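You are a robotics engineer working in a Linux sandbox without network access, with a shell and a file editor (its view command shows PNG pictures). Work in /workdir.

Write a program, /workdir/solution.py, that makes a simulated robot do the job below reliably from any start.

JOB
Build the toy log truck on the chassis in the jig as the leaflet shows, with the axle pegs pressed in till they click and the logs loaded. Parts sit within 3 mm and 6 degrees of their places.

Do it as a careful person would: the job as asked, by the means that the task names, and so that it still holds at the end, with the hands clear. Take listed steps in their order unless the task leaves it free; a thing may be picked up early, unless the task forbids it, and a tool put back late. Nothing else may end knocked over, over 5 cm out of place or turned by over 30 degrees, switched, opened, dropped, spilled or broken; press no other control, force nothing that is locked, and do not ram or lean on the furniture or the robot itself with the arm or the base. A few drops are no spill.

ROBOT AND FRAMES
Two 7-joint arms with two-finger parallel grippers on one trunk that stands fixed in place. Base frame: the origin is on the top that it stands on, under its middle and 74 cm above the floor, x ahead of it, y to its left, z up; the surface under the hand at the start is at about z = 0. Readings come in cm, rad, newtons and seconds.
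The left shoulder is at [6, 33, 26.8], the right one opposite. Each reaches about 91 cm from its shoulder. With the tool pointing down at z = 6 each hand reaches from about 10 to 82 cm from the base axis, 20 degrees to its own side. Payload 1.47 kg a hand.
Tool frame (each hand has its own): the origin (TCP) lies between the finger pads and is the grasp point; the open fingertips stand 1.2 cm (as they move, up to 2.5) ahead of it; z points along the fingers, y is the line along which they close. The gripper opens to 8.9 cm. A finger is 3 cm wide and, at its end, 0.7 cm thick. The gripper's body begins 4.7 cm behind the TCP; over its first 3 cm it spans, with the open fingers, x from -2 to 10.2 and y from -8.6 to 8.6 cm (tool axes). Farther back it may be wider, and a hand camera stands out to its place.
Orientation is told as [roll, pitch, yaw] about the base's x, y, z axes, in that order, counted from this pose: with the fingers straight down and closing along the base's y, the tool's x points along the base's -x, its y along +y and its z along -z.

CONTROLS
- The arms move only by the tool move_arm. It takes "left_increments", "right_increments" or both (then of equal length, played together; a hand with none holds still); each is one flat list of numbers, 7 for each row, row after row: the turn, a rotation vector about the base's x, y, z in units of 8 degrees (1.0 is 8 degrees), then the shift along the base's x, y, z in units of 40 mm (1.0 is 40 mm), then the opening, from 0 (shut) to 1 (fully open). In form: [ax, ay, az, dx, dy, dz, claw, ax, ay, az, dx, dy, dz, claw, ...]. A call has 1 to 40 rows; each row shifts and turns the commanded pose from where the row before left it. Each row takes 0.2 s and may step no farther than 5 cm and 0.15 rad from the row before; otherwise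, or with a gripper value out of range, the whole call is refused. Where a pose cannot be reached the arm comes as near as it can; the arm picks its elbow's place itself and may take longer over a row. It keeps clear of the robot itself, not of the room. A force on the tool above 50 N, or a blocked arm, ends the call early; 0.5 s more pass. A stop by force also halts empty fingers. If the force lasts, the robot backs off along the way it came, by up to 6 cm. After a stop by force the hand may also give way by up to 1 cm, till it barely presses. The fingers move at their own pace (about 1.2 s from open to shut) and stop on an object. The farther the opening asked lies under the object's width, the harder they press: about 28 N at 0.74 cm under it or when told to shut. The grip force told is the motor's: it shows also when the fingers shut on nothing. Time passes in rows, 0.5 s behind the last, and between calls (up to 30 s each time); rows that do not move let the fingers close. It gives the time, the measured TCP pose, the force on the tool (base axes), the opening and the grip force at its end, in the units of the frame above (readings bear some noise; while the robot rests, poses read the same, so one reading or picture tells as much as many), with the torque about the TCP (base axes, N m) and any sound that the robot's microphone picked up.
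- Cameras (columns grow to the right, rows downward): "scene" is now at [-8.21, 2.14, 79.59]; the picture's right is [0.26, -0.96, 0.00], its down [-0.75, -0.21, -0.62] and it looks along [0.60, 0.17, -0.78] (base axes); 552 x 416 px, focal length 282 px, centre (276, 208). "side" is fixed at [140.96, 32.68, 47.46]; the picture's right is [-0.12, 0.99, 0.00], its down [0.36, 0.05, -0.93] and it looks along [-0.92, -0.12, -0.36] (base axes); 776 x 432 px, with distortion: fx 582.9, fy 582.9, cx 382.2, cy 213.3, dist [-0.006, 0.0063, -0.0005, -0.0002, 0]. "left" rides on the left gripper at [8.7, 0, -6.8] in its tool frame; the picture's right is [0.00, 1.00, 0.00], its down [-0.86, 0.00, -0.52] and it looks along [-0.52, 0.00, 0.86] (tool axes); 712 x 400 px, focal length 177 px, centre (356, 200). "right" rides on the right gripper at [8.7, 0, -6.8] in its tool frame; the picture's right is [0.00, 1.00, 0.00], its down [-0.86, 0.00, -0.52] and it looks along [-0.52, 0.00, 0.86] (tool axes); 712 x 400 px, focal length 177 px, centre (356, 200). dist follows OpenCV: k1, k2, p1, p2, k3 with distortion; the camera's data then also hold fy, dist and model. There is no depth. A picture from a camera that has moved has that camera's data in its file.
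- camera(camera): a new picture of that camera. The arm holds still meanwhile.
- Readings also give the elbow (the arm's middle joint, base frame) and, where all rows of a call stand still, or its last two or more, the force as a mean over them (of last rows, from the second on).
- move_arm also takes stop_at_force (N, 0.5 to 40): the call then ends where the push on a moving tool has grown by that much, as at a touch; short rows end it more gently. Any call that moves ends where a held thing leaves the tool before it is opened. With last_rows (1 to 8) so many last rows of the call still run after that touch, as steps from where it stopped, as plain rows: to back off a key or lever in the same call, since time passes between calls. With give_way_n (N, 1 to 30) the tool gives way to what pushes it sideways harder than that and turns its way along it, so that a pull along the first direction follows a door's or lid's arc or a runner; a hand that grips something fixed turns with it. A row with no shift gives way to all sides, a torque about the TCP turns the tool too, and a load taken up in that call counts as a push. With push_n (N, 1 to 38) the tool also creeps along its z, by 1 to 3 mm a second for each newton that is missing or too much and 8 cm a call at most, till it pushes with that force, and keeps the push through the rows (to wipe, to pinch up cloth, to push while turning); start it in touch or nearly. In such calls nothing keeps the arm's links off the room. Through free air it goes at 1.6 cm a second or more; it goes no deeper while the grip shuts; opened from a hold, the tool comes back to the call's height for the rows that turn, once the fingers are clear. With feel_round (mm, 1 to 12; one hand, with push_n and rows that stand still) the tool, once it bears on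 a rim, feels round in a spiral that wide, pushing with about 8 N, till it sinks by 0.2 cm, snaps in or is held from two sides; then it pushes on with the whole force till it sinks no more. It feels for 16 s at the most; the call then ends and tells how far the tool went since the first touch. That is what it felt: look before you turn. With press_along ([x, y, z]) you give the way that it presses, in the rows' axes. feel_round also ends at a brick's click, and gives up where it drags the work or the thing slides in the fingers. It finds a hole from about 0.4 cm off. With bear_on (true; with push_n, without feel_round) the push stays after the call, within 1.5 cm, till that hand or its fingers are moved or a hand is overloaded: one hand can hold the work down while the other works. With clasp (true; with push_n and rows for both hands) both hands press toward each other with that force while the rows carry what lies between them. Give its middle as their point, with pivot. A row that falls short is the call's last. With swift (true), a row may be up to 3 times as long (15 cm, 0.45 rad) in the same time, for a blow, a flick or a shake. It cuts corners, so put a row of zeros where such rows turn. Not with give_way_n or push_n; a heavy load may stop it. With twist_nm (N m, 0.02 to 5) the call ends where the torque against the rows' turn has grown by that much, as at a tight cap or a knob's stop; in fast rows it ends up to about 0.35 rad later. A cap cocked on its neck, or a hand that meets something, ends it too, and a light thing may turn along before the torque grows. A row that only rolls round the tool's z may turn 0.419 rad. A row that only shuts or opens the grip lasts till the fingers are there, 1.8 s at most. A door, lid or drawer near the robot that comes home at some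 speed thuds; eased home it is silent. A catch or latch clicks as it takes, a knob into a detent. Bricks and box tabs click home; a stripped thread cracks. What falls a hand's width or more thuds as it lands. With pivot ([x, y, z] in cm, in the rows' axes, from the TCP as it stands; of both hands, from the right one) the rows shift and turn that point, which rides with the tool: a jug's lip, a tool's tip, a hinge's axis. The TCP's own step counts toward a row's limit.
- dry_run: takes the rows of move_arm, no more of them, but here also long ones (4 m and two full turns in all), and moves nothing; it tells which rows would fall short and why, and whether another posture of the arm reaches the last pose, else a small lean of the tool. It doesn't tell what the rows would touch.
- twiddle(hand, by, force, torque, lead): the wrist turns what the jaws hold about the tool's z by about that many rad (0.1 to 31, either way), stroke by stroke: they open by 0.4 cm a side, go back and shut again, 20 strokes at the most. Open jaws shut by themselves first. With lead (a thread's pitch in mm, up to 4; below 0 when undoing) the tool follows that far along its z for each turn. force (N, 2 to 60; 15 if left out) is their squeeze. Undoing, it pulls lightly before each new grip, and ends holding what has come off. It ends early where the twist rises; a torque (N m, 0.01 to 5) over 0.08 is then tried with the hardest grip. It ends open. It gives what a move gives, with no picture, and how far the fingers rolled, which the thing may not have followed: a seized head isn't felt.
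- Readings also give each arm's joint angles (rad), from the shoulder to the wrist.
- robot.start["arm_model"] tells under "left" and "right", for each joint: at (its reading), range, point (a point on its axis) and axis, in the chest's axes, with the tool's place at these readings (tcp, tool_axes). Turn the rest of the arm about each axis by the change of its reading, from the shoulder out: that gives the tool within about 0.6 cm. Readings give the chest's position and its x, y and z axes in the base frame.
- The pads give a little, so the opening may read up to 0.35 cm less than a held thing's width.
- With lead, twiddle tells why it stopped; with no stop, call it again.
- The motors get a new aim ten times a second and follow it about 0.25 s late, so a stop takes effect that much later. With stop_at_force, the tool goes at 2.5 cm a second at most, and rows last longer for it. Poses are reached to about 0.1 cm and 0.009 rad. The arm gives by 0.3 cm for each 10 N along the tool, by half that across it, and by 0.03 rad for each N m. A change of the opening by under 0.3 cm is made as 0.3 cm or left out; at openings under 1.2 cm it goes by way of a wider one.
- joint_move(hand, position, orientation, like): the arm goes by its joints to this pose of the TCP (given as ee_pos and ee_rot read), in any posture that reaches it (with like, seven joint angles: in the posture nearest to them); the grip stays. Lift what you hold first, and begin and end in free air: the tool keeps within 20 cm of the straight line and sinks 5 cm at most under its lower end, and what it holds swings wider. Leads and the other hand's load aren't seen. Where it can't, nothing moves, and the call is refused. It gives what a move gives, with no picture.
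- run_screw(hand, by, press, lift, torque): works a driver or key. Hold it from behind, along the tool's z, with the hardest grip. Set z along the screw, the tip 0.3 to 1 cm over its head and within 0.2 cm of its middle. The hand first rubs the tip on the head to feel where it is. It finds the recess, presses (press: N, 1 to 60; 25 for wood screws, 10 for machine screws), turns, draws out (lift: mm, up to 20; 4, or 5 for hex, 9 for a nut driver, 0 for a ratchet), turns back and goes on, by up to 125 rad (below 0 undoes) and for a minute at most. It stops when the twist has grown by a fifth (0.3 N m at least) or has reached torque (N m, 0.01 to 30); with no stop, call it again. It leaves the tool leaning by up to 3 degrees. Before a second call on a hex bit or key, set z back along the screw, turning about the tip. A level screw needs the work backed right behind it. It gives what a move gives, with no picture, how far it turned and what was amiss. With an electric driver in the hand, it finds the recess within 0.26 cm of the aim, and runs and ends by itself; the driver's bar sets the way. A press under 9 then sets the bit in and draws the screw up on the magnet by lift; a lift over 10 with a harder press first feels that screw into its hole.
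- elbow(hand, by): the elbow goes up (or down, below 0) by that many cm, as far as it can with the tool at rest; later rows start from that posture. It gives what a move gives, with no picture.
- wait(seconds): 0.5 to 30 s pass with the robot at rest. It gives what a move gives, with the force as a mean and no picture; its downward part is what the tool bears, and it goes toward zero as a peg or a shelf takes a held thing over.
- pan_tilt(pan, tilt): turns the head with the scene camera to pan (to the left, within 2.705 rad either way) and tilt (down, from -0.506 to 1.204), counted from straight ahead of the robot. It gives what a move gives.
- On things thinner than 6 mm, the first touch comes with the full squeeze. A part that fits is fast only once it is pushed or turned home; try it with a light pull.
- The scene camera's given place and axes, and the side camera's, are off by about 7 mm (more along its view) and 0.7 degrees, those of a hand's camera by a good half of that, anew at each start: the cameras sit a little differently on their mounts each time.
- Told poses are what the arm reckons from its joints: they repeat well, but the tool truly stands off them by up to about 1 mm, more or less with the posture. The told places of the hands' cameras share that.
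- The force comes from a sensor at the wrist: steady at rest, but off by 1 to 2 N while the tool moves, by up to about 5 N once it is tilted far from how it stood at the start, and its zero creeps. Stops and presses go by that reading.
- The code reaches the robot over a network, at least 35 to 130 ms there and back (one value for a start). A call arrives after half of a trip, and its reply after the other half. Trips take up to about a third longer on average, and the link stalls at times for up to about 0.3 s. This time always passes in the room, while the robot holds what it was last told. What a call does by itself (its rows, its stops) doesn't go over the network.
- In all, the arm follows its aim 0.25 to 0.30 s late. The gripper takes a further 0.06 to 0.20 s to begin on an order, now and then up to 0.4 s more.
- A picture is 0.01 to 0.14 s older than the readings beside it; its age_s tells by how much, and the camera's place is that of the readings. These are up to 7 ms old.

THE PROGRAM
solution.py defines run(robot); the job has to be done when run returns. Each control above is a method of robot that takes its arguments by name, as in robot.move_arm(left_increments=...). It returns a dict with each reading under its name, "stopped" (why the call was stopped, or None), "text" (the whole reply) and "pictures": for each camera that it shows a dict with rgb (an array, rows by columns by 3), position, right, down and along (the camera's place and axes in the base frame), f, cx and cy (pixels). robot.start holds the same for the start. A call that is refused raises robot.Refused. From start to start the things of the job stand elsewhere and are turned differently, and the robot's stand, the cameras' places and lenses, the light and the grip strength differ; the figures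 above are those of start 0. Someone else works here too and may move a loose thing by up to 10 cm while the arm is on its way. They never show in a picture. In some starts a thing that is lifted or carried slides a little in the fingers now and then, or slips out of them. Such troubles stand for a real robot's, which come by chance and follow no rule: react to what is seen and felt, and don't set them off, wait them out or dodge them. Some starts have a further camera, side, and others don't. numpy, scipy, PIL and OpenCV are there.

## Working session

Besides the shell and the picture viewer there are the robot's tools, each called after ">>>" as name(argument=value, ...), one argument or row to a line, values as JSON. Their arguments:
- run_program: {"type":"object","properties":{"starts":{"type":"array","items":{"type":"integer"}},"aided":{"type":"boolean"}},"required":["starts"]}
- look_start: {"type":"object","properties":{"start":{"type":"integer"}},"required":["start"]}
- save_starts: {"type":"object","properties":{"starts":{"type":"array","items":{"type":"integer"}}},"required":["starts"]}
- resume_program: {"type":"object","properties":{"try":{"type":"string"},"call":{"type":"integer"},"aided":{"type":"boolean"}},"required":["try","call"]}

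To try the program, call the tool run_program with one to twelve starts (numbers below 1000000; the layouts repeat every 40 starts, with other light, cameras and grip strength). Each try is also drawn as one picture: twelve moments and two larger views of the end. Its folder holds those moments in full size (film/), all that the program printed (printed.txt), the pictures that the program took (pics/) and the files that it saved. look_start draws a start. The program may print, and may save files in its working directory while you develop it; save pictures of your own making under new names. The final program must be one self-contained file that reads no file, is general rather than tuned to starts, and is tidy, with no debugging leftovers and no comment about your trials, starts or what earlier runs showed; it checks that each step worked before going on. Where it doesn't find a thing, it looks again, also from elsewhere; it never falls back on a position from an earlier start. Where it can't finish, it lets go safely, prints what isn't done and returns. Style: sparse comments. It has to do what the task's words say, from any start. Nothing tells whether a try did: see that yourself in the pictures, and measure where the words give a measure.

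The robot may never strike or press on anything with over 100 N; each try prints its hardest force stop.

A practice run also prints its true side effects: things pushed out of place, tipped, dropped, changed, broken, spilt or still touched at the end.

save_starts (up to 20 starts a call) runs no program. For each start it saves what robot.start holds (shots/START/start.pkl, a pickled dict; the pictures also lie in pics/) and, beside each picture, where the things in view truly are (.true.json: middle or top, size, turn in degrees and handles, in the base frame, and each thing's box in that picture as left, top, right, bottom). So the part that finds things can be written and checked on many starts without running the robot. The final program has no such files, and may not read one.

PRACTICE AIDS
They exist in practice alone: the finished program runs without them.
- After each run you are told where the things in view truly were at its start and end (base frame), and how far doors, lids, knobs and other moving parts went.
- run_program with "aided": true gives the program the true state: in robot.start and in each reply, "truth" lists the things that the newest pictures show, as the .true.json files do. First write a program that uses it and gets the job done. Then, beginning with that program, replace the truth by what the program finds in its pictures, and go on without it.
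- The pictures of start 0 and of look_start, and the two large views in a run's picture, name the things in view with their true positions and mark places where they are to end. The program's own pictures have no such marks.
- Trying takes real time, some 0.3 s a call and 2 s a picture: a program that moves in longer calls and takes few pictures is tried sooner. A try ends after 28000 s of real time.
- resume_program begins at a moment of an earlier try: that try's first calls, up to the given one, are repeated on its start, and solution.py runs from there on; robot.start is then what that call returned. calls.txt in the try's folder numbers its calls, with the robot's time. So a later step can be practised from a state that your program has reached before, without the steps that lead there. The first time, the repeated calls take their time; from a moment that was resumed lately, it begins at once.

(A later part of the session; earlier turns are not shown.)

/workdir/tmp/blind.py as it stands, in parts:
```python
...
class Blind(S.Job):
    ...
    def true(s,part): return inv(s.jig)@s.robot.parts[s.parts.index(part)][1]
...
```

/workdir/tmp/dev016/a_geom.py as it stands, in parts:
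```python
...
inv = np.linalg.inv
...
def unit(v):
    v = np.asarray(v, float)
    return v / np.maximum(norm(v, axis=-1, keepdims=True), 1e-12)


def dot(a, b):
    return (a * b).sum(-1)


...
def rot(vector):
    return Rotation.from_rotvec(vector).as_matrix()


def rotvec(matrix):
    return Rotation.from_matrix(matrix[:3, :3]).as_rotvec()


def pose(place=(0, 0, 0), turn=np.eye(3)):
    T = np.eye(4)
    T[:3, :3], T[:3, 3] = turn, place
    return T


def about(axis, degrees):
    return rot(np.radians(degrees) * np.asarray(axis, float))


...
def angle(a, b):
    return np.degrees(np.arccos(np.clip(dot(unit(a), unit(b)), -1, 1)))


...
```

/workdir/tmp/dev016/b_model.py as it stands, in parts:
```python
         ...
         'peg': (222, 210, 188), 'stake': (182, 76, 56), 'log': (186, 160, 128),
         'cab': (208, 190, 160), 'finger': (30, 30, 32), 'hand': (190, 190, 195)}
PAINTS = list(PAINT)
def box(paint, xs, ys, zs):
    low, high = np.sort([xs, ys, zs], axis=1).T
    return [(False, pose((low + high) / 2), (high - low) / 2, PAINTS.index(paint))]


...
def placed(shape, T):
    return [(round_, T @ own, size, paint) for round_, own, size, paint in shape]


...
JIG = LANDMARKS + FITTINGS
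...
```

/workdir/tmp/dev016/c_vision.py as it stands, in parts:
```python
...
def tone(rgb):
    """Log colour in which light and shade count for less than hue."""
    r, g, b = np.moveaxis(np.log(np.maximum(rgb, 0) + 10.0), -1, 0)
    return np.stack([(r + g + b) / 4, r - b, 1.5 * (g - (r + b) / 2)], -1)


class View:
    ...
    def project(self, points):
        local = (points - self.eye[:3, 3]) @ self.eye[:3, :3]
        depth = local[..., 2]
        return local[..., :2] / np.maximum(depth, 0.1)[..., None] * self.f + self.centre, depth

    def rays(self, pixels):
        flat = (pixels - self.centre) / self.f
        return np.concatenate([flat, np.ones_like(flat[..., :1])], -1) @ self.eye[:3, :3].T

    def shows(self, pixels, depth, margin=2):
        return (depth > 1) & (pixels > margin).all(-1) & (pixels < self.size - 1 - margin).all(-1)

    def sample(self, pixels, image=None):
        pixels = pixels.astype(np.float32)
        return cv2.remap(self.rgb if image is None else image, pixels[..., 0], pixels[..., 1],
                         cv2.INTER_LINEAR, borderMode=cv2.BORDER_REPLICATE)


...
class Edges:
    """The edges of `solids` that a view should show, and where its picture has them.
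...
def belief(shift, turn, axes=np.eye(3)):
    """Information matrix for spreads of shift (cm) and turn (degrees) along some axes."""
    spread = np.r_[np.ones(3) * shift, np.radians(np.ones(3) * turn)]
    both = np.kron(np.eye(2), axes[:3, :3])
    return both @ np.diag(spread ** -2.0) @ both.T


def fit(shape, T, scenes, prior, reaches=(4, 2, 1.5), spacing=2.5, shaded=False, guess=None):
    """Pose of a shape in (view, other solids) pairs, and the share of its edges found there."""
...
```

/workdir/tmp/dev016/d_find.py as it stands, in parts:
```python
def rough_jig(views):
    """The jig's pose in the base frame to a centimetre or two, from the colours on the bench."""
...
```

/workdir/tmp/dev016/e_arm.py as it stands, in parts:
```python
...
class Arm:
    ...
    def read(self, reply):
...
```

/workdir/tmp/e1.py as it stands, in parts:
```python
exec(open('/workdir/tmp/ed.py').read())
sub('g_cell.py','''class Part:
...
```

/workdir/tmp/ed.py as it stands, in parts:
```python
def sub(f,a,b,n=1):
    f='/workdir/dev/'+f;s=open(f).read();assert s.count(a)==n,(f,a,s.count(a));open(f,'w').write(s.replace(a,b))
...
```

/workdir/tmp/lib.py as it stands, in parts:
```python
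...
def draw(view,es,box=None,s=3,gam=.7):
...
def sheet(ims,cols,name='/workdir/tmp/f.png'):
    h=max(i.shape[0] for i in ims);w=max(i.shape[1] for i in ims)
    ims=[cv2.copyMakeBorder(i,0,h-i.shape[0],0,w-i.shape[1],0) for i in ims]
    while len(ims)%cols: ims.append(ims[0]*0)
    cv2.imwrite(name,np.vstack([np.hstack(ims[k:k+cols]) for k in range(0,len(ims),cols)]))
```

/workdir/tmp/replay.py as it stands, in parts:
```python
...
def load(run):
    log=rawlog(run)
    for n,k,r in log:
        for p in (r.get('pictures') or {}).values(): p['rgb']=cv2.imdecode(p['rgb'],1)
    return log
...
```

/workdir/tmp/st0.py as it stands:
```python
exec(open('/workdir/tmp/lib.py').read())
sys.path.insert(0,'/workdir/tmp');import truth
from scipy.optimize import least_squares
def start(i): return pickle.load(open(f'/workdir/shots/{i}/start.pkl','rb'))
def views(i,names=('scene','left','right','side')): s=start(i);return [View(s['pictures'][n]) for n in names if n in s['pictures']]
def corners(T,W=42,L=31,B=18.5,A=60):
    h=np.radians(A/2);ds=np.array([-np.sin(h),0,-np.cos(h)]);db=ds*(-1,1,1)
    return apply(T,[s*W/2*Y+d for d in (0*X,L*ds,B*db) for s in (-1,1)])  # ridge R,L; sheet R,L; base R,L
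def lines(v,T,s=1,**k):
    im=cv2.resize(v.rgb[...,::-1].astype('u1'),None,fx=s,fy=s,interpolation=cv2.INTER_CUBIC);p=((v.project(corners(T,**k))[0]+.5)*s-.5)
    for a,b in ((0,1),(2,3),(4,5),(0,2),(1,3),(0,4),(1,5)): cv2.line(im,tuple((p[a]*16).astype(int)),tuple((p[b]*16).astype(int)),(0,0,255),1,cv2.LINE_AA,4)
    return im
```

View /workdir/tmp/f.png

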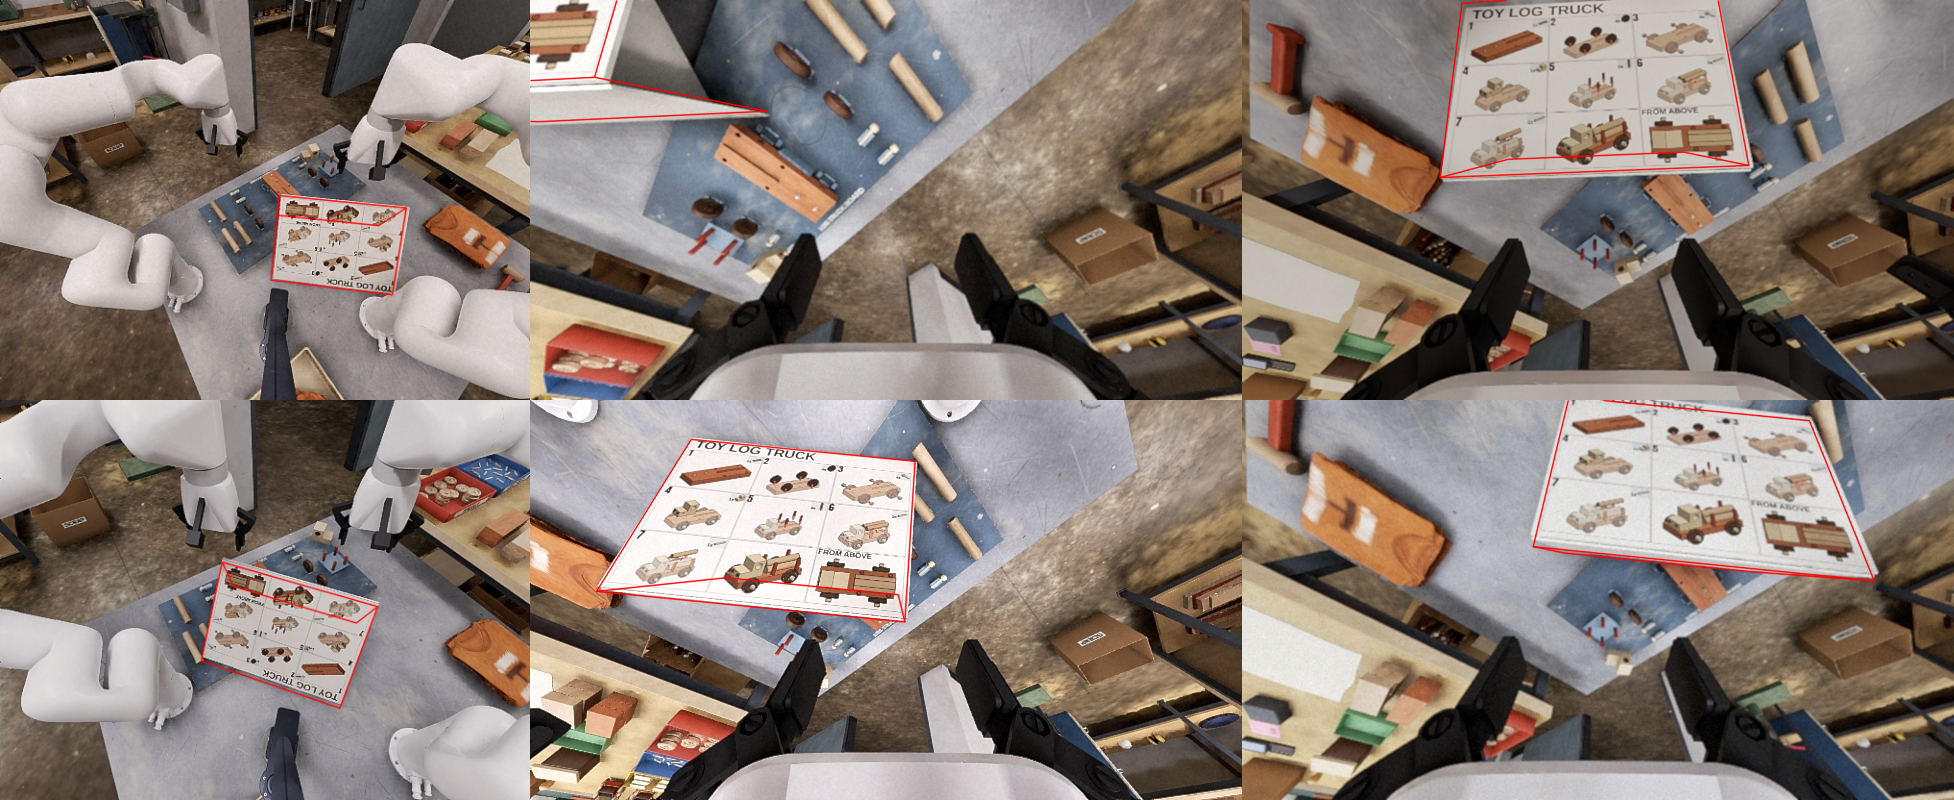

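```bash
cd /workdir; cat runs/018_start10/printed.txt | head -20; cat runs/018_start24/printed.txt | head -20; echo; cat tmp/st3.py; echo ------; cat tmp/st4.py; echo -----; cat tmp/blind.py; cat tmp/fake.py; python3 - <<'E'
import json
for i in (10,24):
    d=json.load(open(f'/workdir/shots/{i}/pics/000_scene.true.json'))
    for t in (d if isinstance(d,list) else d.get('things',d)):
        if 'log truck' in str(t.get('name')) and False: continue
        if not any(k in t['name'] for k in ('wheel','peg','stake',' log')): print(i,{k:v for k,v in t.items() if k!='box'})
E
```

```text
park [ 36.4 -45.5  40. ] [ 1.  -0.9 -0.8  1.9 -0.6  1.9 -2.9] [0.  0.  0.3] 8.88 0.1 False
high [ 36.4 -45.6  30.7] [-0.7  0.4 -0.2  1.9  0.8  2.3 -0.7] [ 0.1 -0.1 -0.2] 8.88 0.0 False
pre [ 36.4 -45.5  18.7] [-0.7  0.6 -0.2  1.9  0.8  2.1 -0.9] [ 0.1  0.1 -0.1] 8.88 0.0 False
in [ 36.1 -37.5  18.8] [-0.7  0.4 -0.2  2.2  0.8  2.  -0.9] [ 0.2  0.4 -0.1] 8.88 0.1 False
grip [ 36.1 -37.5  18.8] [-0.7  0.4 -0.2  2.2  0.8  2.  -0.9] [ 0.4 -0.2  0.3] 2.74 27.9 False
lift [ 36.1 -37.5  22.7] [-0.7  0.3 -0.2  2.2  0.8  2.1 -0.8] [ 1.1  0.1 -5.5] 2.66 27.8 False
up [ 42.2 -37.5  38.8] [-0.6  0.2 -0.1  2.   1.1  2.2 -0.4] [ 0.2  0.3 -2.7] 2.66 27.8 False
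aside [ -4.6 -67.6  38.7] [-1.6  0.3 -1.   2.   1.2  2.4 -0.5] [-0.4 -0.8 -2.6] 2.66 27.9 False
back [ 42.1 -37.5  38.7] [-0.6  0.2 -0.1  2.   1.1  2.2 -0.4] [ 0.4 -0.2 -3. ] 2.66 28.3 False
down [ 36.  -37.5  18.8] [-0.6  0.4 -0.2  2.2  0.8  2.  -0.9] [0.4 0.1 0. ] 2.66 28.3 stopped in row 1 (right hand): the force on the tool changed by as much as was asked; the commanded pose now lies on the row's line, as far along as the tool got
off [ 36.4 -45.4  30.9] [-0.7  0.3 -0.2  1.9  0.8  2.3 -0.7] [0.  0.1 0.2] 8.88 0.0 False
park [ 34.1 -23.5  40. ] [ 0.7 -0.6 -0.2  2.1 -0.1  1.7 -2.6] [-0.1 -0.2 -0.3] 8.88 0.0 False
high [ 34.2 -23.5  33. ] [-0.5 -0.3 -0.1  2.7  1.2  2.  -0.6] [0.1 0.3 1.4] 8.88 0.1 False
pre [ 34.1 -23.4  21. ] [-0.5  0.1 -0.1  2.7  1.1  1.8 -1. ] [0.1 0.5 1.4] 8.88 0.0 False
in [ 34.9 -15.5  21.4] [-0.4  0.   0.1  2.8  1.4  1.7 -1. ] [0.2 0.4 1.5] 8.88 0.0 False
grip [ 34.8 -15.5  21.5] [-0.4 -0.   0.1  2.8  1.4  1.7 -1. ] [-0.6 -0.3  4.1] 2.69 27.8 False
lift [ 34.9 -15.5  25.4] [-0.4 -0.2  0.1  2.8  1.4  1.7 -0.9] [ 0.   0.1 -1.6] 2.69 28.2 False
up [ 40.8 -15.5  41.3] [-0.4 -0.4  0.1  2.5  1.5  1.8 -0.4] [ 0.   0.4 -1.4] 2.69 28.0 False
aside [ 17.3 -70.4  41.3] [-1.2 -0.5 -0.7  2.5  1.4  1.4 -0.3] [-0.7  1.  -2.5] 2.69 27.7 False
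back [ 40.8 -15.4  41.3] [-0.3 -0.4  0.1  2.5  1.5  1.8 -0.4] [ 0.2  0.  -1.2] 2.69 27.6 False
down [ 34.8 -15.5  21.6] [-0.3 -0.   0.1  2.8  1.4  1.7 -1. ] [ 0.   0.1 -0.7] 2.69 27.7 stopped in row 1 (right hand): the force on the tool changed by as much as was asked; the commanded pose now lies on the row's line, as far along as the tool got
off [ 34.2 -23.5  33.1] [-0.5 -0.3 -0.1  2.7  1.2  1.9 -0.6] [0.  0.2 1.3] 8.88 0.0 False

exec(open('/workdir/tmp/st0.py').read())
S=pickle.load(open('/workdir/tmp/stand.pkl','rb'))
u,s=np.meshgrid(np.arange(-27,27,.2),np.arange(36,-6,-.2));ds=np.array([-.5,0,-.866])
rows=[[],[],[]]
for i in (10,90,130,24,144):
    v=views(i,('scene',))[0];p=apply(S[i%40],u[...,None]*Y+s[...,None]*ds);c=v.sample(v.project(p)[0]);t=tone(c)
    inside=(abs(u)<20)&(s>1)&(s<29);print(i,np.percentile(t[inside],(10,50,90),axis=0).T.ravel().round(2),'out',np.median(t[(abs(u)>23)&(s>15)&(u<0)],0).round(2))
    rows[0].append(c[...,::-1].astype('u1'))
    for k in (0,1): m=t[...,k]-np.median(t[inside][:,k]);rows[k+1].append(np.dstack([np.clip(128+250*m,0,255)]*3).astype('u1'))
sheet(sum(rows,[]),5)
------
exec(open('/workdir/tmp/st0.py').read())
S=pickle.load(open('/workdir/tmp/stand.pkl','rb'))
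u,s=np.meshgrid(np.arange(-20,20,.25),np.arange(1,29.5,.25));ds=np.array([-.5,0,-.866])
M=[]
for i,n in ((10,'scene'),(10,'right'),(24,'scene'),(24,'left'),(24,'right'),(50,'scene'),(90,'scene'),(130,'scene'),(170,'scene'),(64,'scene'),(104,'scene'),(184,'scene'),(144,'scene')):
    v=views(i,(n,))[0];t=tone(v.rgb);ink=t[...,1]-t[...,0];p=apply(S[i%40],u[...,None]*Y+s[...,None]*ds);m=v.sample(v.project(p)[0],ink.astype('f4'));m=gaussian_filter(m-np.percentile(m,25),3)
    def model(x): return x[15]+sum(x[6+3*r+c]*np.exp(-.5*((u-x[0]-(c-1)*x[1])/x[4])**2-.5*((s-x[2]-(r-1)*x[3])/x[5])**2) for r in range(3) for c in range(3))
    r=least_squares(lambda x:(model(x)-m)[::2,::2].ravel(),np.r_[0,13.5,13.5,8.7,3,1.8,np.ones(9)*.6,0]);print(i,n,r.x.round(2),np.corrcoef(model(r.x).ravel(),m.ravel())[0,1].round(2));M.append(r.x)
print(np.median(M,0).round(2))
-----
"""picture-free run of the job logic: python3 tmp/blind.py LAYOUTS"""
import sys,io,contextlib,time;sys.path.insert(0,'/workdir/tmp')
from fake import *
class V: support=1
class Blind(S.Job):
    def survey(s,p):
        s.jig=s.arm.frame=s.robot.J;s.surveyed=True;s.arm.swing(pose((2,4,33),hand_axes(-90,25)));s.out=[];return s.overview()
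    def look(s):
        v=V();v.tool=s.arm.pose;return v
    def true(s,part): return inv(s.jig)@s.robot.parts[s.parts.index(part)][1]
    def see(s,part,T,*a,**k):
        L=s.true(part)
        if part.kind!='cab': L=pose(L[:3,3],turn_onto(T[:3,2],L[:3,2]*np.sign(L[:3,2]@T[:3,2]))@T[:3,:3])
        return L,1
    def check_load(s): return False
    def is_there(s,p,v): return near(p.kind,s.true(p),p.pose,.3,6)
    def find(s,part,views):
        part.pose=s.true(part);n=len(s.look_at(part.middle));s.out+=[f'views{n}']*(n<3);return True
    def take(s,part,plan):
        start,grip,width=part.pose,plan.approach,plan.width;T=start@grip;st,bd,tw=s.arm.strain(T)
        if part.kind=='cab': s.out.append(f'cab@{len(STEPS)-len(s.missing())}(c{plan.cost:.0f}{"A"*(plan.room>2)} l{angle(T[:3,2],-Z):.0f} s{st:.2f})')
        s.out+=[f'{part.kind}{plan.cost:.0f}']*int(part.kind!='cab' and plan.cost>9)
        if os.environ.get('V'): print(part.kind,start[:3,3].round(1),f'c{plan.cost:.1f} head {np.degrees(np.arctan2(T[1,0],T[0,0])):.0f} lean {np.degrees(np.arcsin(T[2,0])):.0f} st {st:.2f} bd {bd:.2f} tw {tw:.1f} ->',plan.end[:3,3].round(1),plan.end[:3,0].round(1),np.round(s.arm.strain(plan.end@plan.grip),2),file=sys.stderr)
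        super().take(part,plan)
    def shove(s,part):
        n=s.parts.index(part);old=part.middle;super().shove(part)
        if part.pose is None: s.robot.parts[n][1]=shifted(s.robot.parts[n][1],s.jig[:3,:3]@(part.lost_at-old));s.out.append(f'shove{(part.lost_at-old).round(1)}')
    def note(s,tag,*a):
        if tag.startswith('SETBACK'): s.out.append(tag)
for i in map(int,sys.argv[1:]):
    hits={}
    def hook(f):
        T=inv(f.J)@f.T['left']
        if T[2,3]>22 or not job.surveyed: return
        st,bd,tw=job.arm.strain(T)
        if st>.99 or abs(tw)>2.9 or st<.215 or bd<-.05: hits.setdefault(f'strain{job.missing()[0]}',f'{st:.2f},{bd:.2f},{tw:.1f},{T[:3,3].round()}')
        if f.w['left']<.1: return
        others=[p for p in f.parts if not(f.held and p is f.held[0]) and norm(p[1][:3,3]-f.T['left'][:3,3])>(8 if p[0]=='cab' and job.missing()[:1]==[8] else 5)]
        room=Room(JIG+[x for k,P in others for x in placed(SHAPES[k],inv(f.J)@P)])
        if room.spare([(p,-.05) for p,_ in hand_points(round(f.w['left'],1))],[T],0)<0: hits.setdefault(f'hit{(job.missing()+[16])[0]}',f'{T[:3,3].round(1)},{f.w["left"]:.1f}')
    f=Fake(i,hook);job=Blind(f);t=time.time()
    with contextlib.redirect_stdout(io.StringIO()): job.build();job.finish()
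    print(i,job.missing(),f'{f.t:.0f}s',*job.out,*[k+':'+v for k,v in hits.items()],flush=True)
"""kinematic stand-in robot: python3 tmp/fake.py LAYOUT"""
import sys,os,pickle
sys.path.insert(0,'/workdir/tmp');import truth
import importlib.util
spec=importlib.util.spec_from_file_location('sol','/workdir/solution.py');S=importlib.util.module_from_spec(spec);spec.loader.exec_module(S)
globals().update({k:v for k,v in vars(S).items() if not k.startswith('__')})
NOM=pose((8.64,0,-6.86),Rotation.from_matrix(np.array([[0,-.8557,-.5174],[1,0,0],[0,-.5174,.8557]])).as_matrix())
def cab_pose(i):
    t=[t for t in truth.things(i) if 'cab' in t['name']][0]
    d=np.array(t['centre'])-truth.origin(i)-4*truth.U;out=truth.U if d@truth.U-14.5>-(d@truth.V)-35 else -truth.V
    R=about(np.cross(Z,out),t['tilt'])@about(Z,t['yaw']-90)
    return pose(np.array(t['centre'])-2.9*R[:,2],R),t
class Fake:
    class Refused(Exception): pass
    def __init__(s,i,hook=None):
        s.start=pickle.load(open(f'/workdir/shots/{i}/start.pkl','rb'));s.hook=hook;s.heard=None;s.n=0
        s.J=pose(truth.origin(i)+4*truth.U,about(Z,45));s.t=0
        s.T={h:pose(s.start[h+'_ee_pos'],Rotation.from_euler('xyz',s.start[h+'_ee_rot']).as_matrix()@DOWN) for h in('left','right')}
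        s.w={'left':8.87,'right':8.87};s.held=None;s.f=0
        s.parts=[[k,s.J@T] for k in HOLDERS for T in HOLDERS[k]]+[['cab',cab_pose(i)[0]]]
        s.M=pose((.3,.14,-.5),rot([.006,0,.006]));s.start['truth']=truth.things(i)
    def reply(s,stop=None):
        r={'stopped':stop,'text':'','t':s.t,'heard':s.heard};s.heard=None
        for h,T in s.T.items():
            r.update({h+'_ee_pos':T[:3,3].round(2).tolist(),h+'_ee_rot':Rotation.from_matrix(T[:3,:3]@DOWN).as_euler('xyz').round(3).tolist(),h+'_force':[0,0,0],h+'_joint angles':[0,0,0,1,0,1,0],h+'_width':s.w[h],h+'_grasp_force':28 if s.held else 0})
        return r
    def wait(s,seconds): s.t+=seconds;return s.reply()
    def dry_run(s,**k): return {'text':'fake'}
    def pan_tilt(s,**k): return s.reply()
    def joint_move(s,hand,position,orientation,like=None):
        s.T[hand]=pose(position,Rotation.from_euler('xyz',orientation).as_matrix()@DOWN);s.t+=4;return s.reply()
    def move_arm(s,left_increments=None,right_increments=None,stop_at_force=None):
        h='left' if left_increments else 'right';rows=np.reshape(left_increments or right_increments,(-1,7));s.t+=.65
        assert len(rows)<=40
        for r in rows:
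            assert norm(r[3:6])*4<=5 and norm(r[:3])*np.radians(8)<=.15 and 0<=r[6]<=1,r
            s.t+=max(.2,norm(r[3:6])*4/2.5 if stop_at_force else 0)
            s.T[h]=T=nudged(s.T[h],np.r_[r[3:6]*4,r[:3]*np.radians(8)]);w=r[6]*8.88
            if h!='left': continue
            if abs(w-s.w[h])>.3 and not r[:6].any(): s.t+=1
            if s.held and w>s.w[h]:
                p=s.held[0];s.held=None;L=inv(s.J)@p[1];low=apply(L,part_points(p[0]))[:,2].min()
                if low<1.4: L=shifted(L,(1.4-low)*Z)
                for kind,g in STEPS:
                    if kind==p[0]!='peg' and near(kind,L,g,1.9 if kind=='log' else .5,4) and abs(L[1,3]-g[1,3])<.3: L=shifted(L,(g-L)[:3,3]*(0 if kind=='log' else 1,1,1))
                p[1]=s.J@L
            if not s.held and w<s.w[h]:
                for p in s.parts:
                    for pt,cl,wd,_ in PINCHES[p[0]]:
                        q=apply(inv(T)@p[1],pt)
                        if p[0]=='wheel' and cl[2]: q=apply(inv(T)@p[1],(0,0,0))-1.7*Z
                        if p[0]!='cab' and abs(abs(p[1][:3,2]@T[:3,1])-cl[2])>.4: continue
                        if not s.held and w<wd<s.w[h]+.01 and abs(q[0])<1.5 and abs(q[1])<1.6 and -1<q[2]<finger_reach(wd) and (p[0]!='cab' or abs((p[1][:3,:3]@cl)@T[:3,1])>.8):
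                            if p[0]=='cab':
                                c=p[1][:3,:3]@cl;P=pose(apply(p[1],pt));p[1]=P@pose(turn=turn_onto(c*np.sign(c@T[:3,1]),T[:3,1]))@inv(P)@p[1]
                            s.held=(p,inv(T)@p[1]);s.w[h]=wd
            if s.held: s.held[0][1]=T@s.held[1]
            else: s.w[h]=w
            if not s.held and s.w[h]<.1:
                for p in s.parts:
                    for kind,g in STEPS[4:8]:
                        g=s.J@g;q=apply(inv(g),T[:3,3]);o=standing_out(p[1],g)
                        if p[0]=='peg' and o<3 and T[2,3]<6 and abs(np.hypot(q[0],q[1])-1.1)<.5 and 0<q[2]-2.4<o+.2:
                            p[1]=shifted(g,max(q[2]-2.6,-.1)*g[:3,2])
                            if q[2]-2.6<-.05<o: s.heard='snap'
            if s.hook:
                stop=s.hook(s)
                if stop: return s.reply(stop)
        return s.reply()
    def camera(s,camera):
        E=s.T[camera]@NOM;pic=dict(position=E[:3,3],right=E[:3,0],down=E[:3,1],along=E[:3,2],f=176.6,cx=356,cy=200,rgb=np.zeros((400,712,3),'u1'))
        v=View(pic);v.eye=v.eye@s.M;px=np.stack(np.meshgrid(np.arange(712.),np.arange(400.)),-1).reshape(-1,2)
        sol=placed(JIG,s.J)+placed(gripper(s.w[camera]),s.T[camera])+[x for k,T in s.parts for x in placed(SHAPES[k],T)]
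        v.eye=inv(s.J)@v.eye;d,p,n=cast(placed(sol,inv(s.J)),v.eye[:3,3],v.rays(px))
        pic['rgb']=cv2.GaussianBlur(looks(p,n).reshape(400,712,3),None,.7).astype('u1')
        return {'pictures':{camera:pic},'stopped':None,'text':''}
if __name__=='__main__':
    d='/tmp/fake/'+sys.argv[1];os.makedirs(d,exist_ok=True);os.chdir(d);S.run(Fake(int(sys.argv[1])))
10 {'name': 'log truck cab', 'centre': [76.2, -7.1, 4.3], 'size': [5.0, 7.8, 5.8], 'yaw': -156.0, 'tilt': 0, 'foot_top_z': [1.4, 7.2]}
24 {'name': 'log truck cab', 'centre': [78.5, -1.8, 4.3], 'size': [5.0, 7.8, 5.8], 'yaw': -10.0, 'tilt': 0, 'foot_top_z': [1.4, 7.2]}
```

```bash
cd /workdir; cat > tmp/sd.py <<'E'
SLOPE = about(Y, 30) @ -Z
STAND = (placed(box('hand', (0, 0.3), (-21.1, 21.1), (-30.5, 0)), pose(turn=about(Y, 30)))
         + placed(box('hand', (-0.3, 0), (-21.1, 21.1), (-19.5, 0)), pose(turn=about(Y, -30))))
TOPPLED = pose(20.5 * Z, about(Y, 19))
DRAWINGS = (0.3, 1.2, 1.3), (0.5, 0.3, 0.45), (1.4, 0.75, 0.55)


def likeness(views, poses, spacing):
    """How well some poses of the stand put the leaflet's nine drawings where the views show ink."""
    u, s = (a.ravel() for a in np.meshgrid(np.arange(-20, 20.1, spacing), np.arange(1.5, 29.6, spacing)))
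    ink = sum(dark * np.exp(-((u - 0.5 - 14 * (j - 1)) / 4.75) ** 2 - ((s - 13.5 - 8.63 * (i - 1)) / 2.55) ** 2)
              for (i, j), dark in np.ndenumerate(DRAWINGS))
    points = poses[:, None, :3, 3] + (np.outer(u, Y) + np.outer(s, SLOPE)) @ poses[:, :3, :3].transpose(0, 2, 1)
    total, shares = 0, 0.3
    for view in views:
        pixels, depth = view.project(points)
        seen = view.sample(pixels, view.ink)
        facing = dot(unit(view.eye[:3, 3] - points), (poses[:, :3, :3] @ np.cross(Y, SLOPE))[:, None])
        weight = view.shows(pixels, depth) * np.clip(3 * facing - 0.6, 0, 1)
        a, b = (v - (dot(weight, v) / (weight.sum(1) + 1e-6))[:, None] for v in (seen, ink))
        share = weight.mean(1)
        total = total + share * dot(weight, a * b) / np.sqrt(dot(weight, a * a + 0.005) * dot(weight, b * b) + 1e-6)
        shares = shares + share
    return total / shares


def find_stand(pictures):
    """The pose in which the stand may lie toppled, and how well the pictures support it."""
    views = [View(picture) for picture in pictures]
    for view in views:
        light, warmth, _ = np.moveaxis(tone(view.rgb), -1, 0)
        view.ink = gaussian_filter(warmth - light, 1.2 * view.f[0] / view.eye[2, 3] * 0.75).astype(np.float32)
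    poses, scores = [], []
    for yaw in range(0, 360, 10):
        grid = np.array([pose((x, y, 0), about(Z, yaw)) @ TOPPLED for x in range(16, 72, 2) for y in range(-50, 62, 2)]) if 0 else None
        places = np.array(list(itertools.product(range(16, 72, 2), range(-50, 62, 2), [0])))
        grid = np.tile(pose(turn=about(Z, yaw)) @ TOPPLED, (len(places), 1, 1))
        grid[:, :3, 3] += places
        score = likeness(views[:1], grid, 2.8)
        poses += list(grid[np.argsort(-score)[:2]])
    poses, dice = np.array(poses), np.random.default_rng(0)
    scores = likeness(views, poses, 1.4)
    for round_, spread in enumerate(np.geomspace(2.0, 0.08, 240)):
        if round_ % 20 == 10:
            best = np.argsort(-scores)[:12].repeat(3)
            poses, scores = poses[best], scores[best]
        moved = poses.copy()
        moved[:, :3, 3] += dice.normal(0, spread, (len(poses), 3))
        moved[:, :3, :3] = rot(dice.normal(0, spread / 18, (len(poses), 3))) @ poses[:, :3, :3]
        new = likeness(views, moved, 1.4) * (angle(moved[:, 2, :3], TOPPLED[2, :3]) < 15) * (np.abs(moved[:, 2, 3] - 22) < 5)
        poses[new > scores], scores = moved[new > scores], np.maximum(new, scores)
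    return poses[scores.argmax()], scores.max()
E
cat > tmp/sd1.py <<'E'
exec(open('/workdir/tmp/st0.py').read());exec(open('/workdir/tmp/sd.py').read())
P={10:pose((35.8,-17.9,20.3),rot(np.radians((-.3,19.1,2.3)))),24:pose((36.8,3.9,24),rot(np.radians((3.5,11.5,-4.5))))}
for i in map(int,sys.argv[1:]):
    s=start(i);t=time.time();T,m=find_stand([s['pictures'][n] for n in ('scene','left','right')])
    if i%40 in P:
        R=P[i%40];g=pose((0,-19.6,-1.6));print(i,round(m,2),'grip err',(inv(R@g)@T@g)[:3,3].round(1),np.degrees(rotvec(inv(R)@T)).round(1),round(time.time()-t,1))
    else: print(i,round(m,2),T[:3,3].round(),end=' | ')
E
export OMP_NUM_THREADS=1 OPENBLAS_NUM_THREADS=1; timeout 500 python3 tmp/sd1.py 10 50 90 130 170 24 64 104 144 184 $(seq 0 9) $(seq 11 23) $(seq 25 39)
```

```text
10 0.68 grip err [ 0.4 -0.7  0.3] [ 1.4 -1.7  1.2] 3.7
50 0.65 grip err [ 1.3 -0.7  0.3] [0.1 1.7 1.4] 3.7
90 0.71 grip err [ 0.6  0.3 -0.1] [ 0.1 -1.7  0.6] 3.6
130 0.69 grip err [0.  0.  0.7] [-0.5 -1.2  0.5] 3.6
170 0.65 grip err [ 0.6  0.3 -0.4] [-0.6  0.7  0.2] 3.7
24 0.66 grip err [-0.4  0.5  1.2] [-0.3 -0.2  0.3] 3.8
64 0.69 grip err [-0.4 -0.5  0.3] [0.4 0.8 0.2] 4.1
104 0.68 grip err [-1.3 -0.2  1.8] [-1.9 -0.2 -0.2] 3.9
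144 0.62 grip err [-1.4  0.3  3.1] [-3.2 -3.7 -0.2] 4.2
184 0.71 grip err [-1.1  0.5  1.1] [-0.7 -1.3 -0.1] 3.8
0 0.44 [ 23. -42.  27.] | 1 0.38 [59. 36. 19.] | 2 0.41 [ 53. -48.  22.] | 3 0.41 [32. 14. 24.] | 4 0.41 [ 22. -51.  21.] | 5 0.43 [24. 22. 22.] | 6 0.4 [ 34. -33.  22.] | 7 0.55 [25. -8. 20.] | 8 0.44 [ 22. -40.  27.] | 9 0.47 [ 24. -41.  25.] | 11 0.41 [58.  5. 17.] | 12 0.41 [27. 22. 23.] | 13 0.43 [ 22. -35.  27.] | 14 0.56 [ 16. -25.  23.] | 15 0.42 [ 26. -53.  20.] | 16 0.42 [ 29. -41.  19.] | 17 0.44 [ 24. -42.  25.] | 18 0.47 [ 23. -41.  26.] | 19 0.37 [56. 39. 21.] | 20 0.48 [ 20. -36.  21.] | 21 0.46 [28. -0. 22.] | 22 0.39 [ 16. -29.  18.] | 23 0.52 [23.  1. 24.] | 25 0.58 [ 18. -25.  22.] | 26 0.4 [ 22. -51.  23.] | 27 0.54 [ 18. -25.  24.] | 28 0.55 [20.  0. 23.] | 29 0.4 [ 27. -46.  17.] | 30 0.45 [ 24. -36.  25.] | 31 0.42 [ 30. -45.  17.] | 32 0.4 [ 26. -41.  22.] | 33 0.42 [ 26. -45.  17.] | 34 0.46 [ 27. -37.  21.] | 35 0.49 [24. -1. 22.] | 36 0.62 [ 16. -26.  22.] | 37 0.45 [23. -4. 20.] | 38 0.46 [ 23. -41.  24.] | 39 0.42 [32. 17. 18.] | 
```

```bash
cd /workdir; python3 - <<'E'
exec(open('/workdir/tmp/ed.py').read())
sub('a_geom.py' if False else 'b_model.py' if "'cab': (208" in open('/workdir/dev/b_model.py').read() else 'a_geom.py',"'cab': (208, 190, 160), 'finger'","'cab': (208, 190, 160), 'paper': (245, 245, 242), 'finger'")
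E
sed -i "s/box('hand'/box('paper'/g" tmp/sd.py
cat > tmp/sd1.py <<'E'
exec(open('/workdir/tmp/st0.py').read());exec(open('/workdir/tmp/sd.py').read())
P={10:pose((35.8,-17.9,20.3),rot(np.radians((-.3,19.1,2.3)))),24:pose((36.8,3.9,24),rot(np.radians((3.5,11.5,-4.5))))}
import os
C=pickle.load(open('/workdir/tmp/sdc.pkl','rb')) if os.path.exists('/workdir/tmp/sdc.pkl') else {}
ims=[]
for i in map(int,sys.argv[1:]):
    s=start(i);pics=[s['pictures'][n] for n in ('scene','left','right')]
    if i not in C: C[i]=(*find_stand(pics),rough_jig([View(p) for p in pics]))
    T,m,(mj,J)=C[i];vs=[View(p) for p in pics]
    for v in vs: v.eye=inv(J)@v.eye
    L,sup=fit(STAND,inv(J)@T,[(v,JIG) for v in vs],belief(2,5),(8,4,2),4);T=J@L
    each=[fit(STAND,L,[(v,JIG)],belief(1,2),(4,2),4) for v in vs]
    if i%40 in P:
        R=P[i%40];g=pose((0,-19.6,-1.6));print(i,round(m,2),'sup',round(sup,2),np.round([e[1] for e in each],2),'grip err',(inv(R@g)@T@g)[:3,3].round(1),np.degrees(rotvec(inv(R)@T)).round(1),'right only',(inv(R@g)@J@each[2][0]@g)[:3,3].round(1),'jig',round(mj,2),J[:2,3],np.degrees(rotvec(J))[2].round())
    else: print(i,round(m,2),round(sup,2),np.round([e[1] for e in each],1),end=' | ')
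    if i in (10,24,36,25,7,144): ims.append(draw(vs[0],[Edges(vs[0],placed(STAND,each[0][0]),JIG,2,4)],s=1))
pickle.dump(C,open('/workdir/tmp/sdc.pkl','wb'));sheet(ims,3)
E
export OMP_NUM_THREADS=1 OPENBLAS_NUM_THREADS=1; timeout 550 python3 tmp/sd1.py 10 50 90 130 170 24 64 104 144 184 $(seq 0 9) $(seq 11 23) $(seq 25 39)
```

```text
10 0.68 sup 0.71 [0.97 0.8  0.96] grip err [ 0.7 -0.5  0. ] [ 1.8 -0.5  1.3] right only [-0.   0.5  0.8] jig 0.68 [51.  4.] 45.0
50 0.65 sup 0.7 [0.97 0.67 0.87] grip err [ 0.9 -0.6  0. ] [1.4 0.3 0.9] right only [0.6 0.1 0.6] jig 0.7 [51.  4.] 45.0
90 0.71 sup 0.64 [0.98 0.84 0.93] grip err [ 0.9  0.4 -0.4] [ 0.4 -1.   0.5] right only [ 0.8  0.7 -0.1] jig 0.7 [51.  4.] 45.0
130 0.69 sup 0.58 [0.98 0.72 0.93] grip err [ 0.1 -0.   0.1] [ 0.5 -1.   0.4] right only [0.1 0.3 0.6] jig 0.69 [51.  4.] 45.0
170 0.65 sup 0.67 [0.98 0.62 0.61] grip err [ 0.8  0.7 -0.9] [0.3 1.5 0.3] right only [ 0.6  0.5 -0.5] jig 0.69 [50.  4.] 45.0
24 0.66 sup 0.55 [0.95 0.94 0.86] grip err [-0.4  0.3  0. ] [ 0.1 -0.5 -0.1] right only [-1.2 -0.1  0.3] jig 0.54 [48. 16.] 48.0
64 0.69 sup 0.62 [0.97 0.81 0.9 ] grip err [-1.1 -0.4  0.5] [ 0.6 -0.4 -1.1] right only [-0.8 -0.4  0.6] jig 0.48 [48. 16.] 48.0
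104 0.68 sup 0.66 [0.96 0.83 0.74] grip err [-0.6 -0.1  0.7] [ 0.  -0.6  0. ] right only [-1.   0.   0.1] jig 0.49 [47. 15.] 45.0
144 0.62 sup 0.37 [0.98 0.15 0.44] grip err [-0.1  0.2  1.9] [-1.5 -2.7  1.4] right only [-0.4  0.2  1.1] jig 0.46 [47. 15.] 45.0
184 0.71 sup 0.6 [0.97 0.92 0.89] grip err [-1.   0.3  0.5] [ 0.1 -0.6 -0.5] right only [-1.1  0.4  0.7] jig 0.46 [48. 17.] 48.0
0 0.44 0.15 [0.2 0.1 0.1] | 1 0.38 0.1 [0.1 0.1 0.2] | 2 0.41 0.21 [0.3 0.2 0.2] | 3 0.41 0.38 [0.4 0.2 0.6] | 4 0.41 0.09 [0.  0.  0.3] | 5 0.43 0.22 [0.3 0.  0.1] | 6 0.4 0.21 [0.2 0.2 0.1] | 7 0.55 0.21 [0.2 0.3 0.4] | 8 0.44 0.1 [0.2 0.2 0. ] | 9 0.47 0.14 [0.1 0.2 0.1] | 11 0.41 0.14 [0.2 0.2 0.1] | 12 0.41 0.29 [0.5 0.2 0.1] | 13 0.43 0.13 [0.1 0.2 0.2] | 14 0.56 0.33 [0.3 0.7 0.3] | 15 0.42 0.04 [0.1 0.  0.3] | 16 0.42 0.1 [0.2 0.  0. ] | 17 0.44 0.15 [0.1 0.  0.2] | 18 0.47 0.07 [0.1 0.  0. ] | 19 0.37 0.06 [0.1 0.1 0.1] | 20 0.48 0.11 [0.1 0.  0.2] | 21 0.46 0.26 [0.4 0.  0. ] | 22 0.39 0.15 [0.1 0.  0. ] | 23 0.52 0.45 [0.2 0.8 0.5] | 25 0.58 0.42 [0.4 0.7 0.5] | 26 0.4 0.09 [0.1 0.  0.1] | 27 0.54 0.37 [0.3 0.7 0.7] | 28 0.55 0.34 [0.4 0.5 0.9] | 29 0.4 0.09 [0.2 0.2 0. ] | 30 0.45 0.16 [0.2 0.2 0.1] | 31 0.42 0.18 [0.3 0.  0.1] | 32 0.4 0.12 [0.1 0.2 0.1] | 33 0.42 0.1 [0.1 0.  0.1] | 34 0.46 0.05 [0.1 0.2 0. ] | 35 0.49 0.44 [0.3 1.  0.8] | 36 0.62 0.38 [0.4 0.9 0.8] | 37 0.45 0.17 [0.2 0.1 0.3] | 38 0.46 0.16 [0.2 0.  0.2] | 39 0.42 0.11 [0.2 0.1 0. ] | 
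```

View /workdir/tmp/f.png

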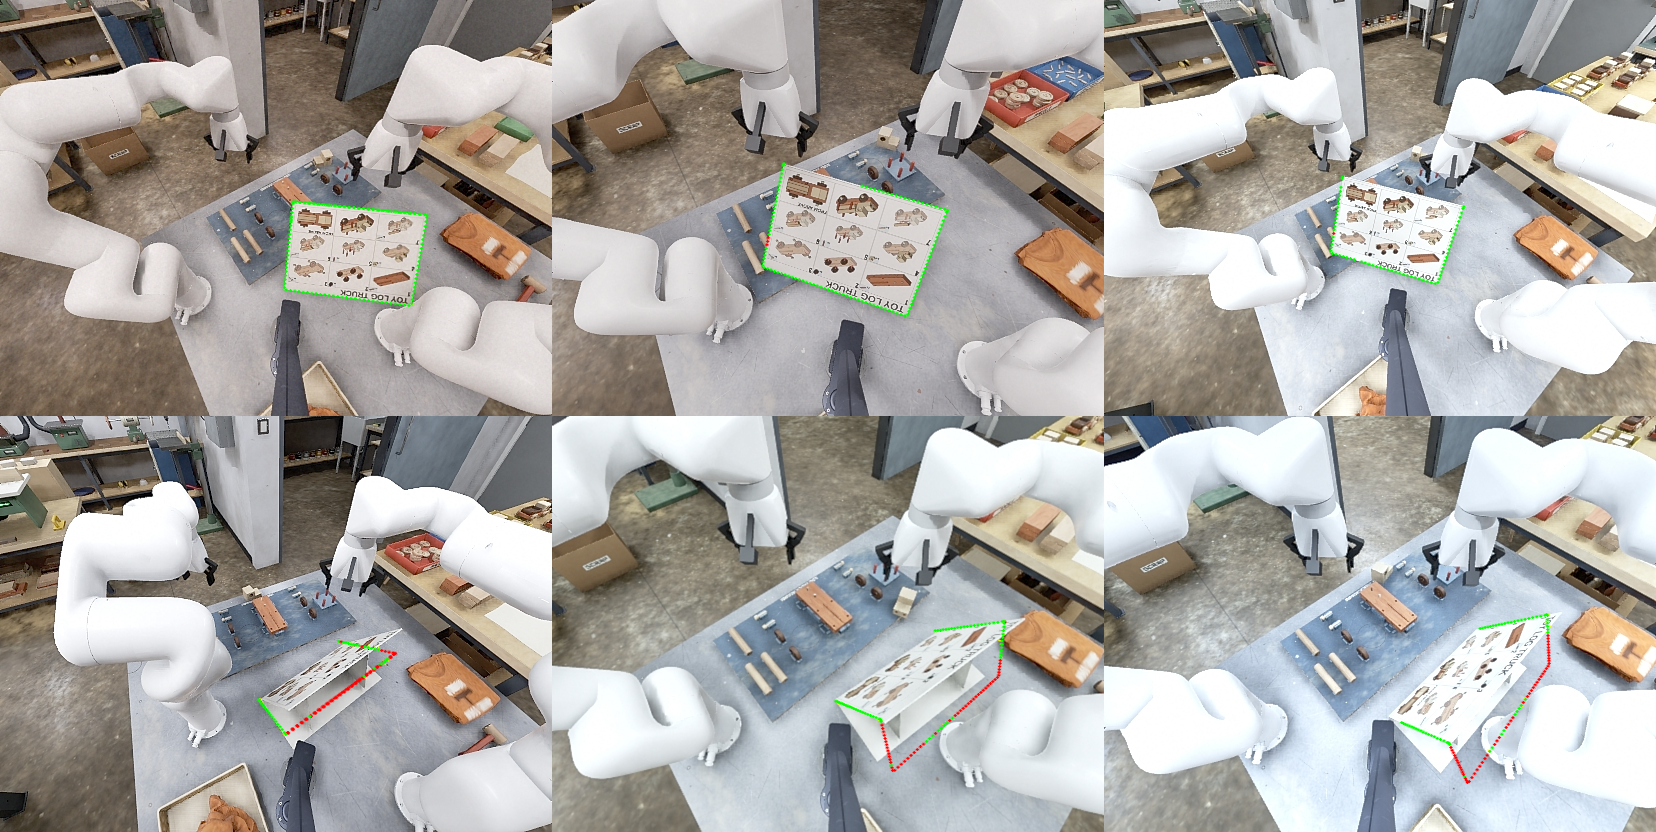

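```bash
cd /workdir; ls runs/018_start24/pics runs/018_start10/pics | tr '\n' ' '; python3 - <<'E'
import cv2,glob,numpy as np
a=sorted(glob.glob('/workdir/runs/018_start24/pics/*side.png'));b=sorted(glob.glob('/workdir/runs/018_start10/pics/*side.png'))
ims=[cv2.imread(f) for f in (a[2],a[-4],b[2],b[-4])]
cv2.imwrite('/workdir/tmp/f.png',np.vstack([np.hstack(ims[:2]),np.hstack(ims[2:])]))
E
```

```text
runs/018_start10/pics: 000_left.json 000_left.png 000_right.json 000_right.png 000_scene.json 000_scene.png 000_side.json 000_side.png 005_right.json 005_right.png 006_scene.json 006_scene.png 009_right.json 009_right.png 010_side.json 010_side.png 012_right.json 012_right.png 013_side.json 013_side.png 016_right.json 016_right.png 017_side.json 017_side.png 019_right.json 019_right.png 020_side.json 020_side.png 023_right.json 023_right.png 024_side.json 024_side.png 028_right.json 028_right.png 029_side.json 029_side.png 030_scene.json 030_scene.png 033_right.json 033_right.png 037_right.json 037_right.png 038_side.json 038_side.png 042_right.json 042_right.png 043_side.json 043_side.png 047_side.json 047_side.png 048_scene.json 048_scene.png  runs/018_start24/pics: 000_left.json 000_left.png 000_right.json 000_right.png 000_scene.json 000_scene.png 000_side.json 000_side.png 005_right.json 005_right.png 006_scene.json 006_scene.png 009_right.json 009_right.png 010_side.json 010_side.png 012_right.json 012_right.png 013_side.json 013_side.png 016_right.json 016_right.png 017_side.json 017_side.png 019_right.json 019_right.png 020_side.json 020_side.png 023_right.json 023_right.png 024_side.json 024_side.png 028_right.json 028_right.png 029_side.json 029_side.png 030_scene.json 030_scene.png 033_right.json 033_right.png 037_right.json 037_right.png 039_side.json 039_side.png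 043_right.json 043_right.png 044_side.json 044_side.png 047_side.json 047_side.png 048_scene.json 048_scene.png 
```

View /workdir/tmp/f.png

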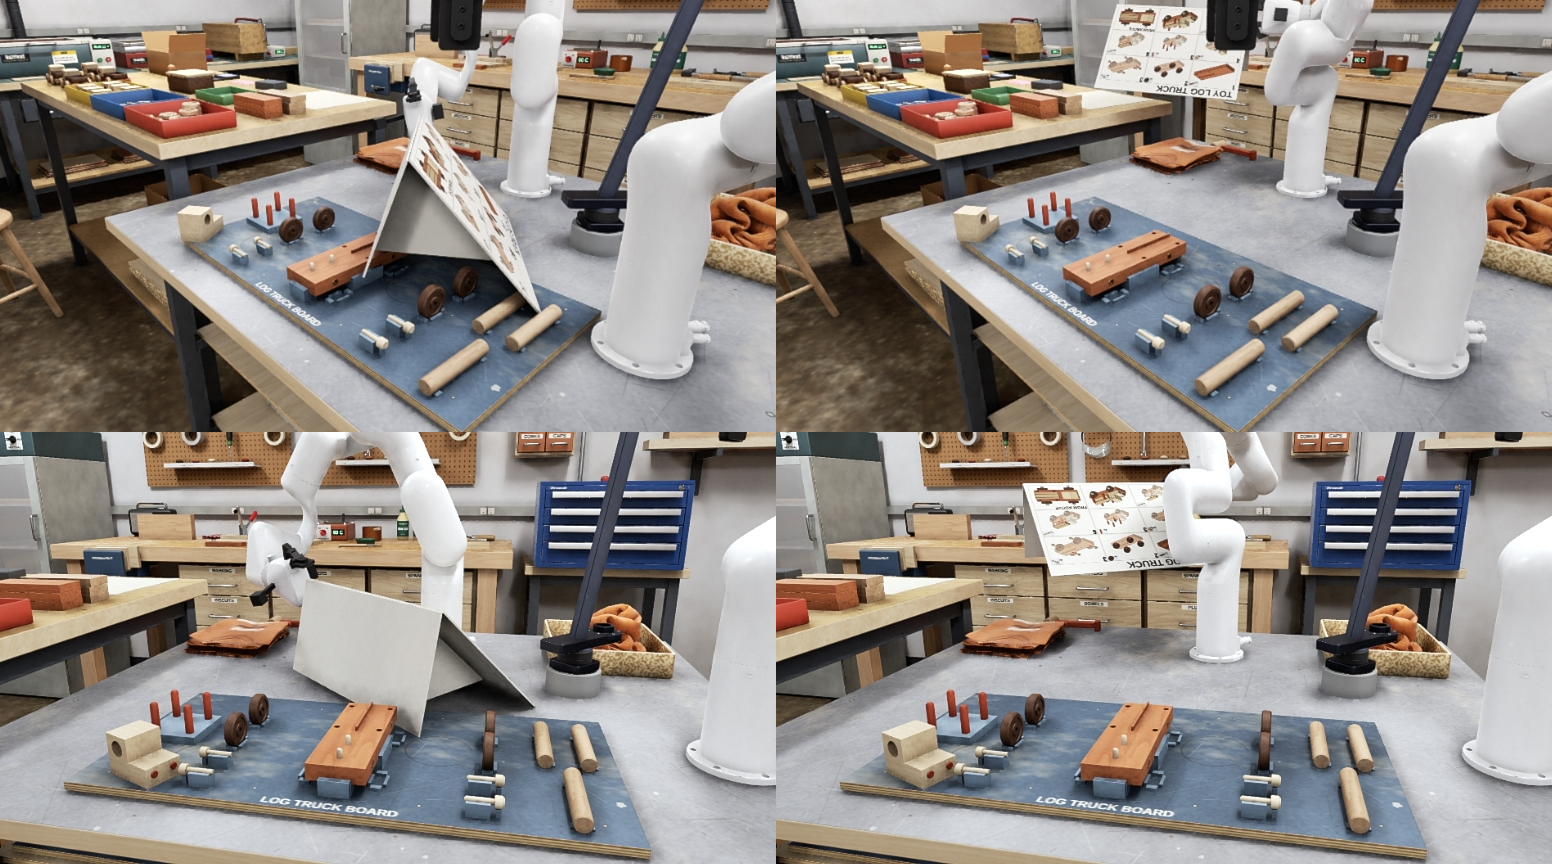

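```bash
cd /workdir; cat > tmp/m5.py <<'E'
exec(open('/workdir/tmp/st0.py').read())
import json
def V(run):
    f=sorted(glob.glob(f'/workdir/runs/{run}/pics/*side.json'))[0];d=json.load(open(f));d['rgb']=np.zeros((432,776,3));
    if 'f' not in d: d['f']=d['fx']
    return View(d)
a,b=V('018_start24'),V('018_start10')
def tri(pa,pb):
    A=np.zeros((3,3));c=0
    for v,p in ((a,pa),(b,pb)):
        r=unit(v.rays(np.array(p,float)));M=np.eye(3)-np.outer(r,r);A+=M;c=c+M@v.eye[:3,3]
    return np.linalg.solve(A,c)
def ground(v,p,z=0): r=v.rays(np.array(p,float));return v.eye[:3,3]+r*(z-v.eye[2,3])/r[2]
print(a.eye[:3,3],b.eye[:3,3])
print('foot',ground(b,(1322-776,692-432)),ground(b,(1376-776,690-432)),ground(b,(1349-776,698-432)))
print('clamp tip',tri((1338-776,199),(1315-776,645-432)))
print('rbase',ground(b,(1190-776,657-432)),ground(b,(1243-776,657-432)),ground(b,(1217-776,662-432)))
print('lbase',ground(a,(1368-776,345)),ground(a,(1470-776,360)),ground(a,(1420-776,378)))
E
OMP_NUM_THREADS=1 python3 tmp/m5.py; python3 - <<'E'
import cv2,glob,numpy as np
b=sorted(glob.glob('/workdir/runs/018_start10/pics/*right.png'));a=sorted(glob.glob('/workdir/runs/018_start24/pics/*right.png'))
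ims=[cv2.imread(f) for f in (a[1],a[2],a[4],b[2])]
cv2.imwrite('/workdir/tmp/f.png',np.vstack([np.hstack(ims[:2]),np.hstack(ims[2:])]))
E
```

```text
[40.29 91.9  43.51] [86.42 65.92 36.7 ]
foot [ 3.997 -1.653  0.   ] [-5.696  3.357  0.   ] [2.371 3.367 0.   ]
clamp tip [ 8.908  0.016 10.301]
rbase [ 10.884 -35.061   0.   ] [  0.496 -28.224   0.   ] [  8.175 -28.411   0.   ]
lbase [12.762 31.64   0.   ] [ 0.306 34.547  0.   ] [ 8.578 38.382  0.   ]
```

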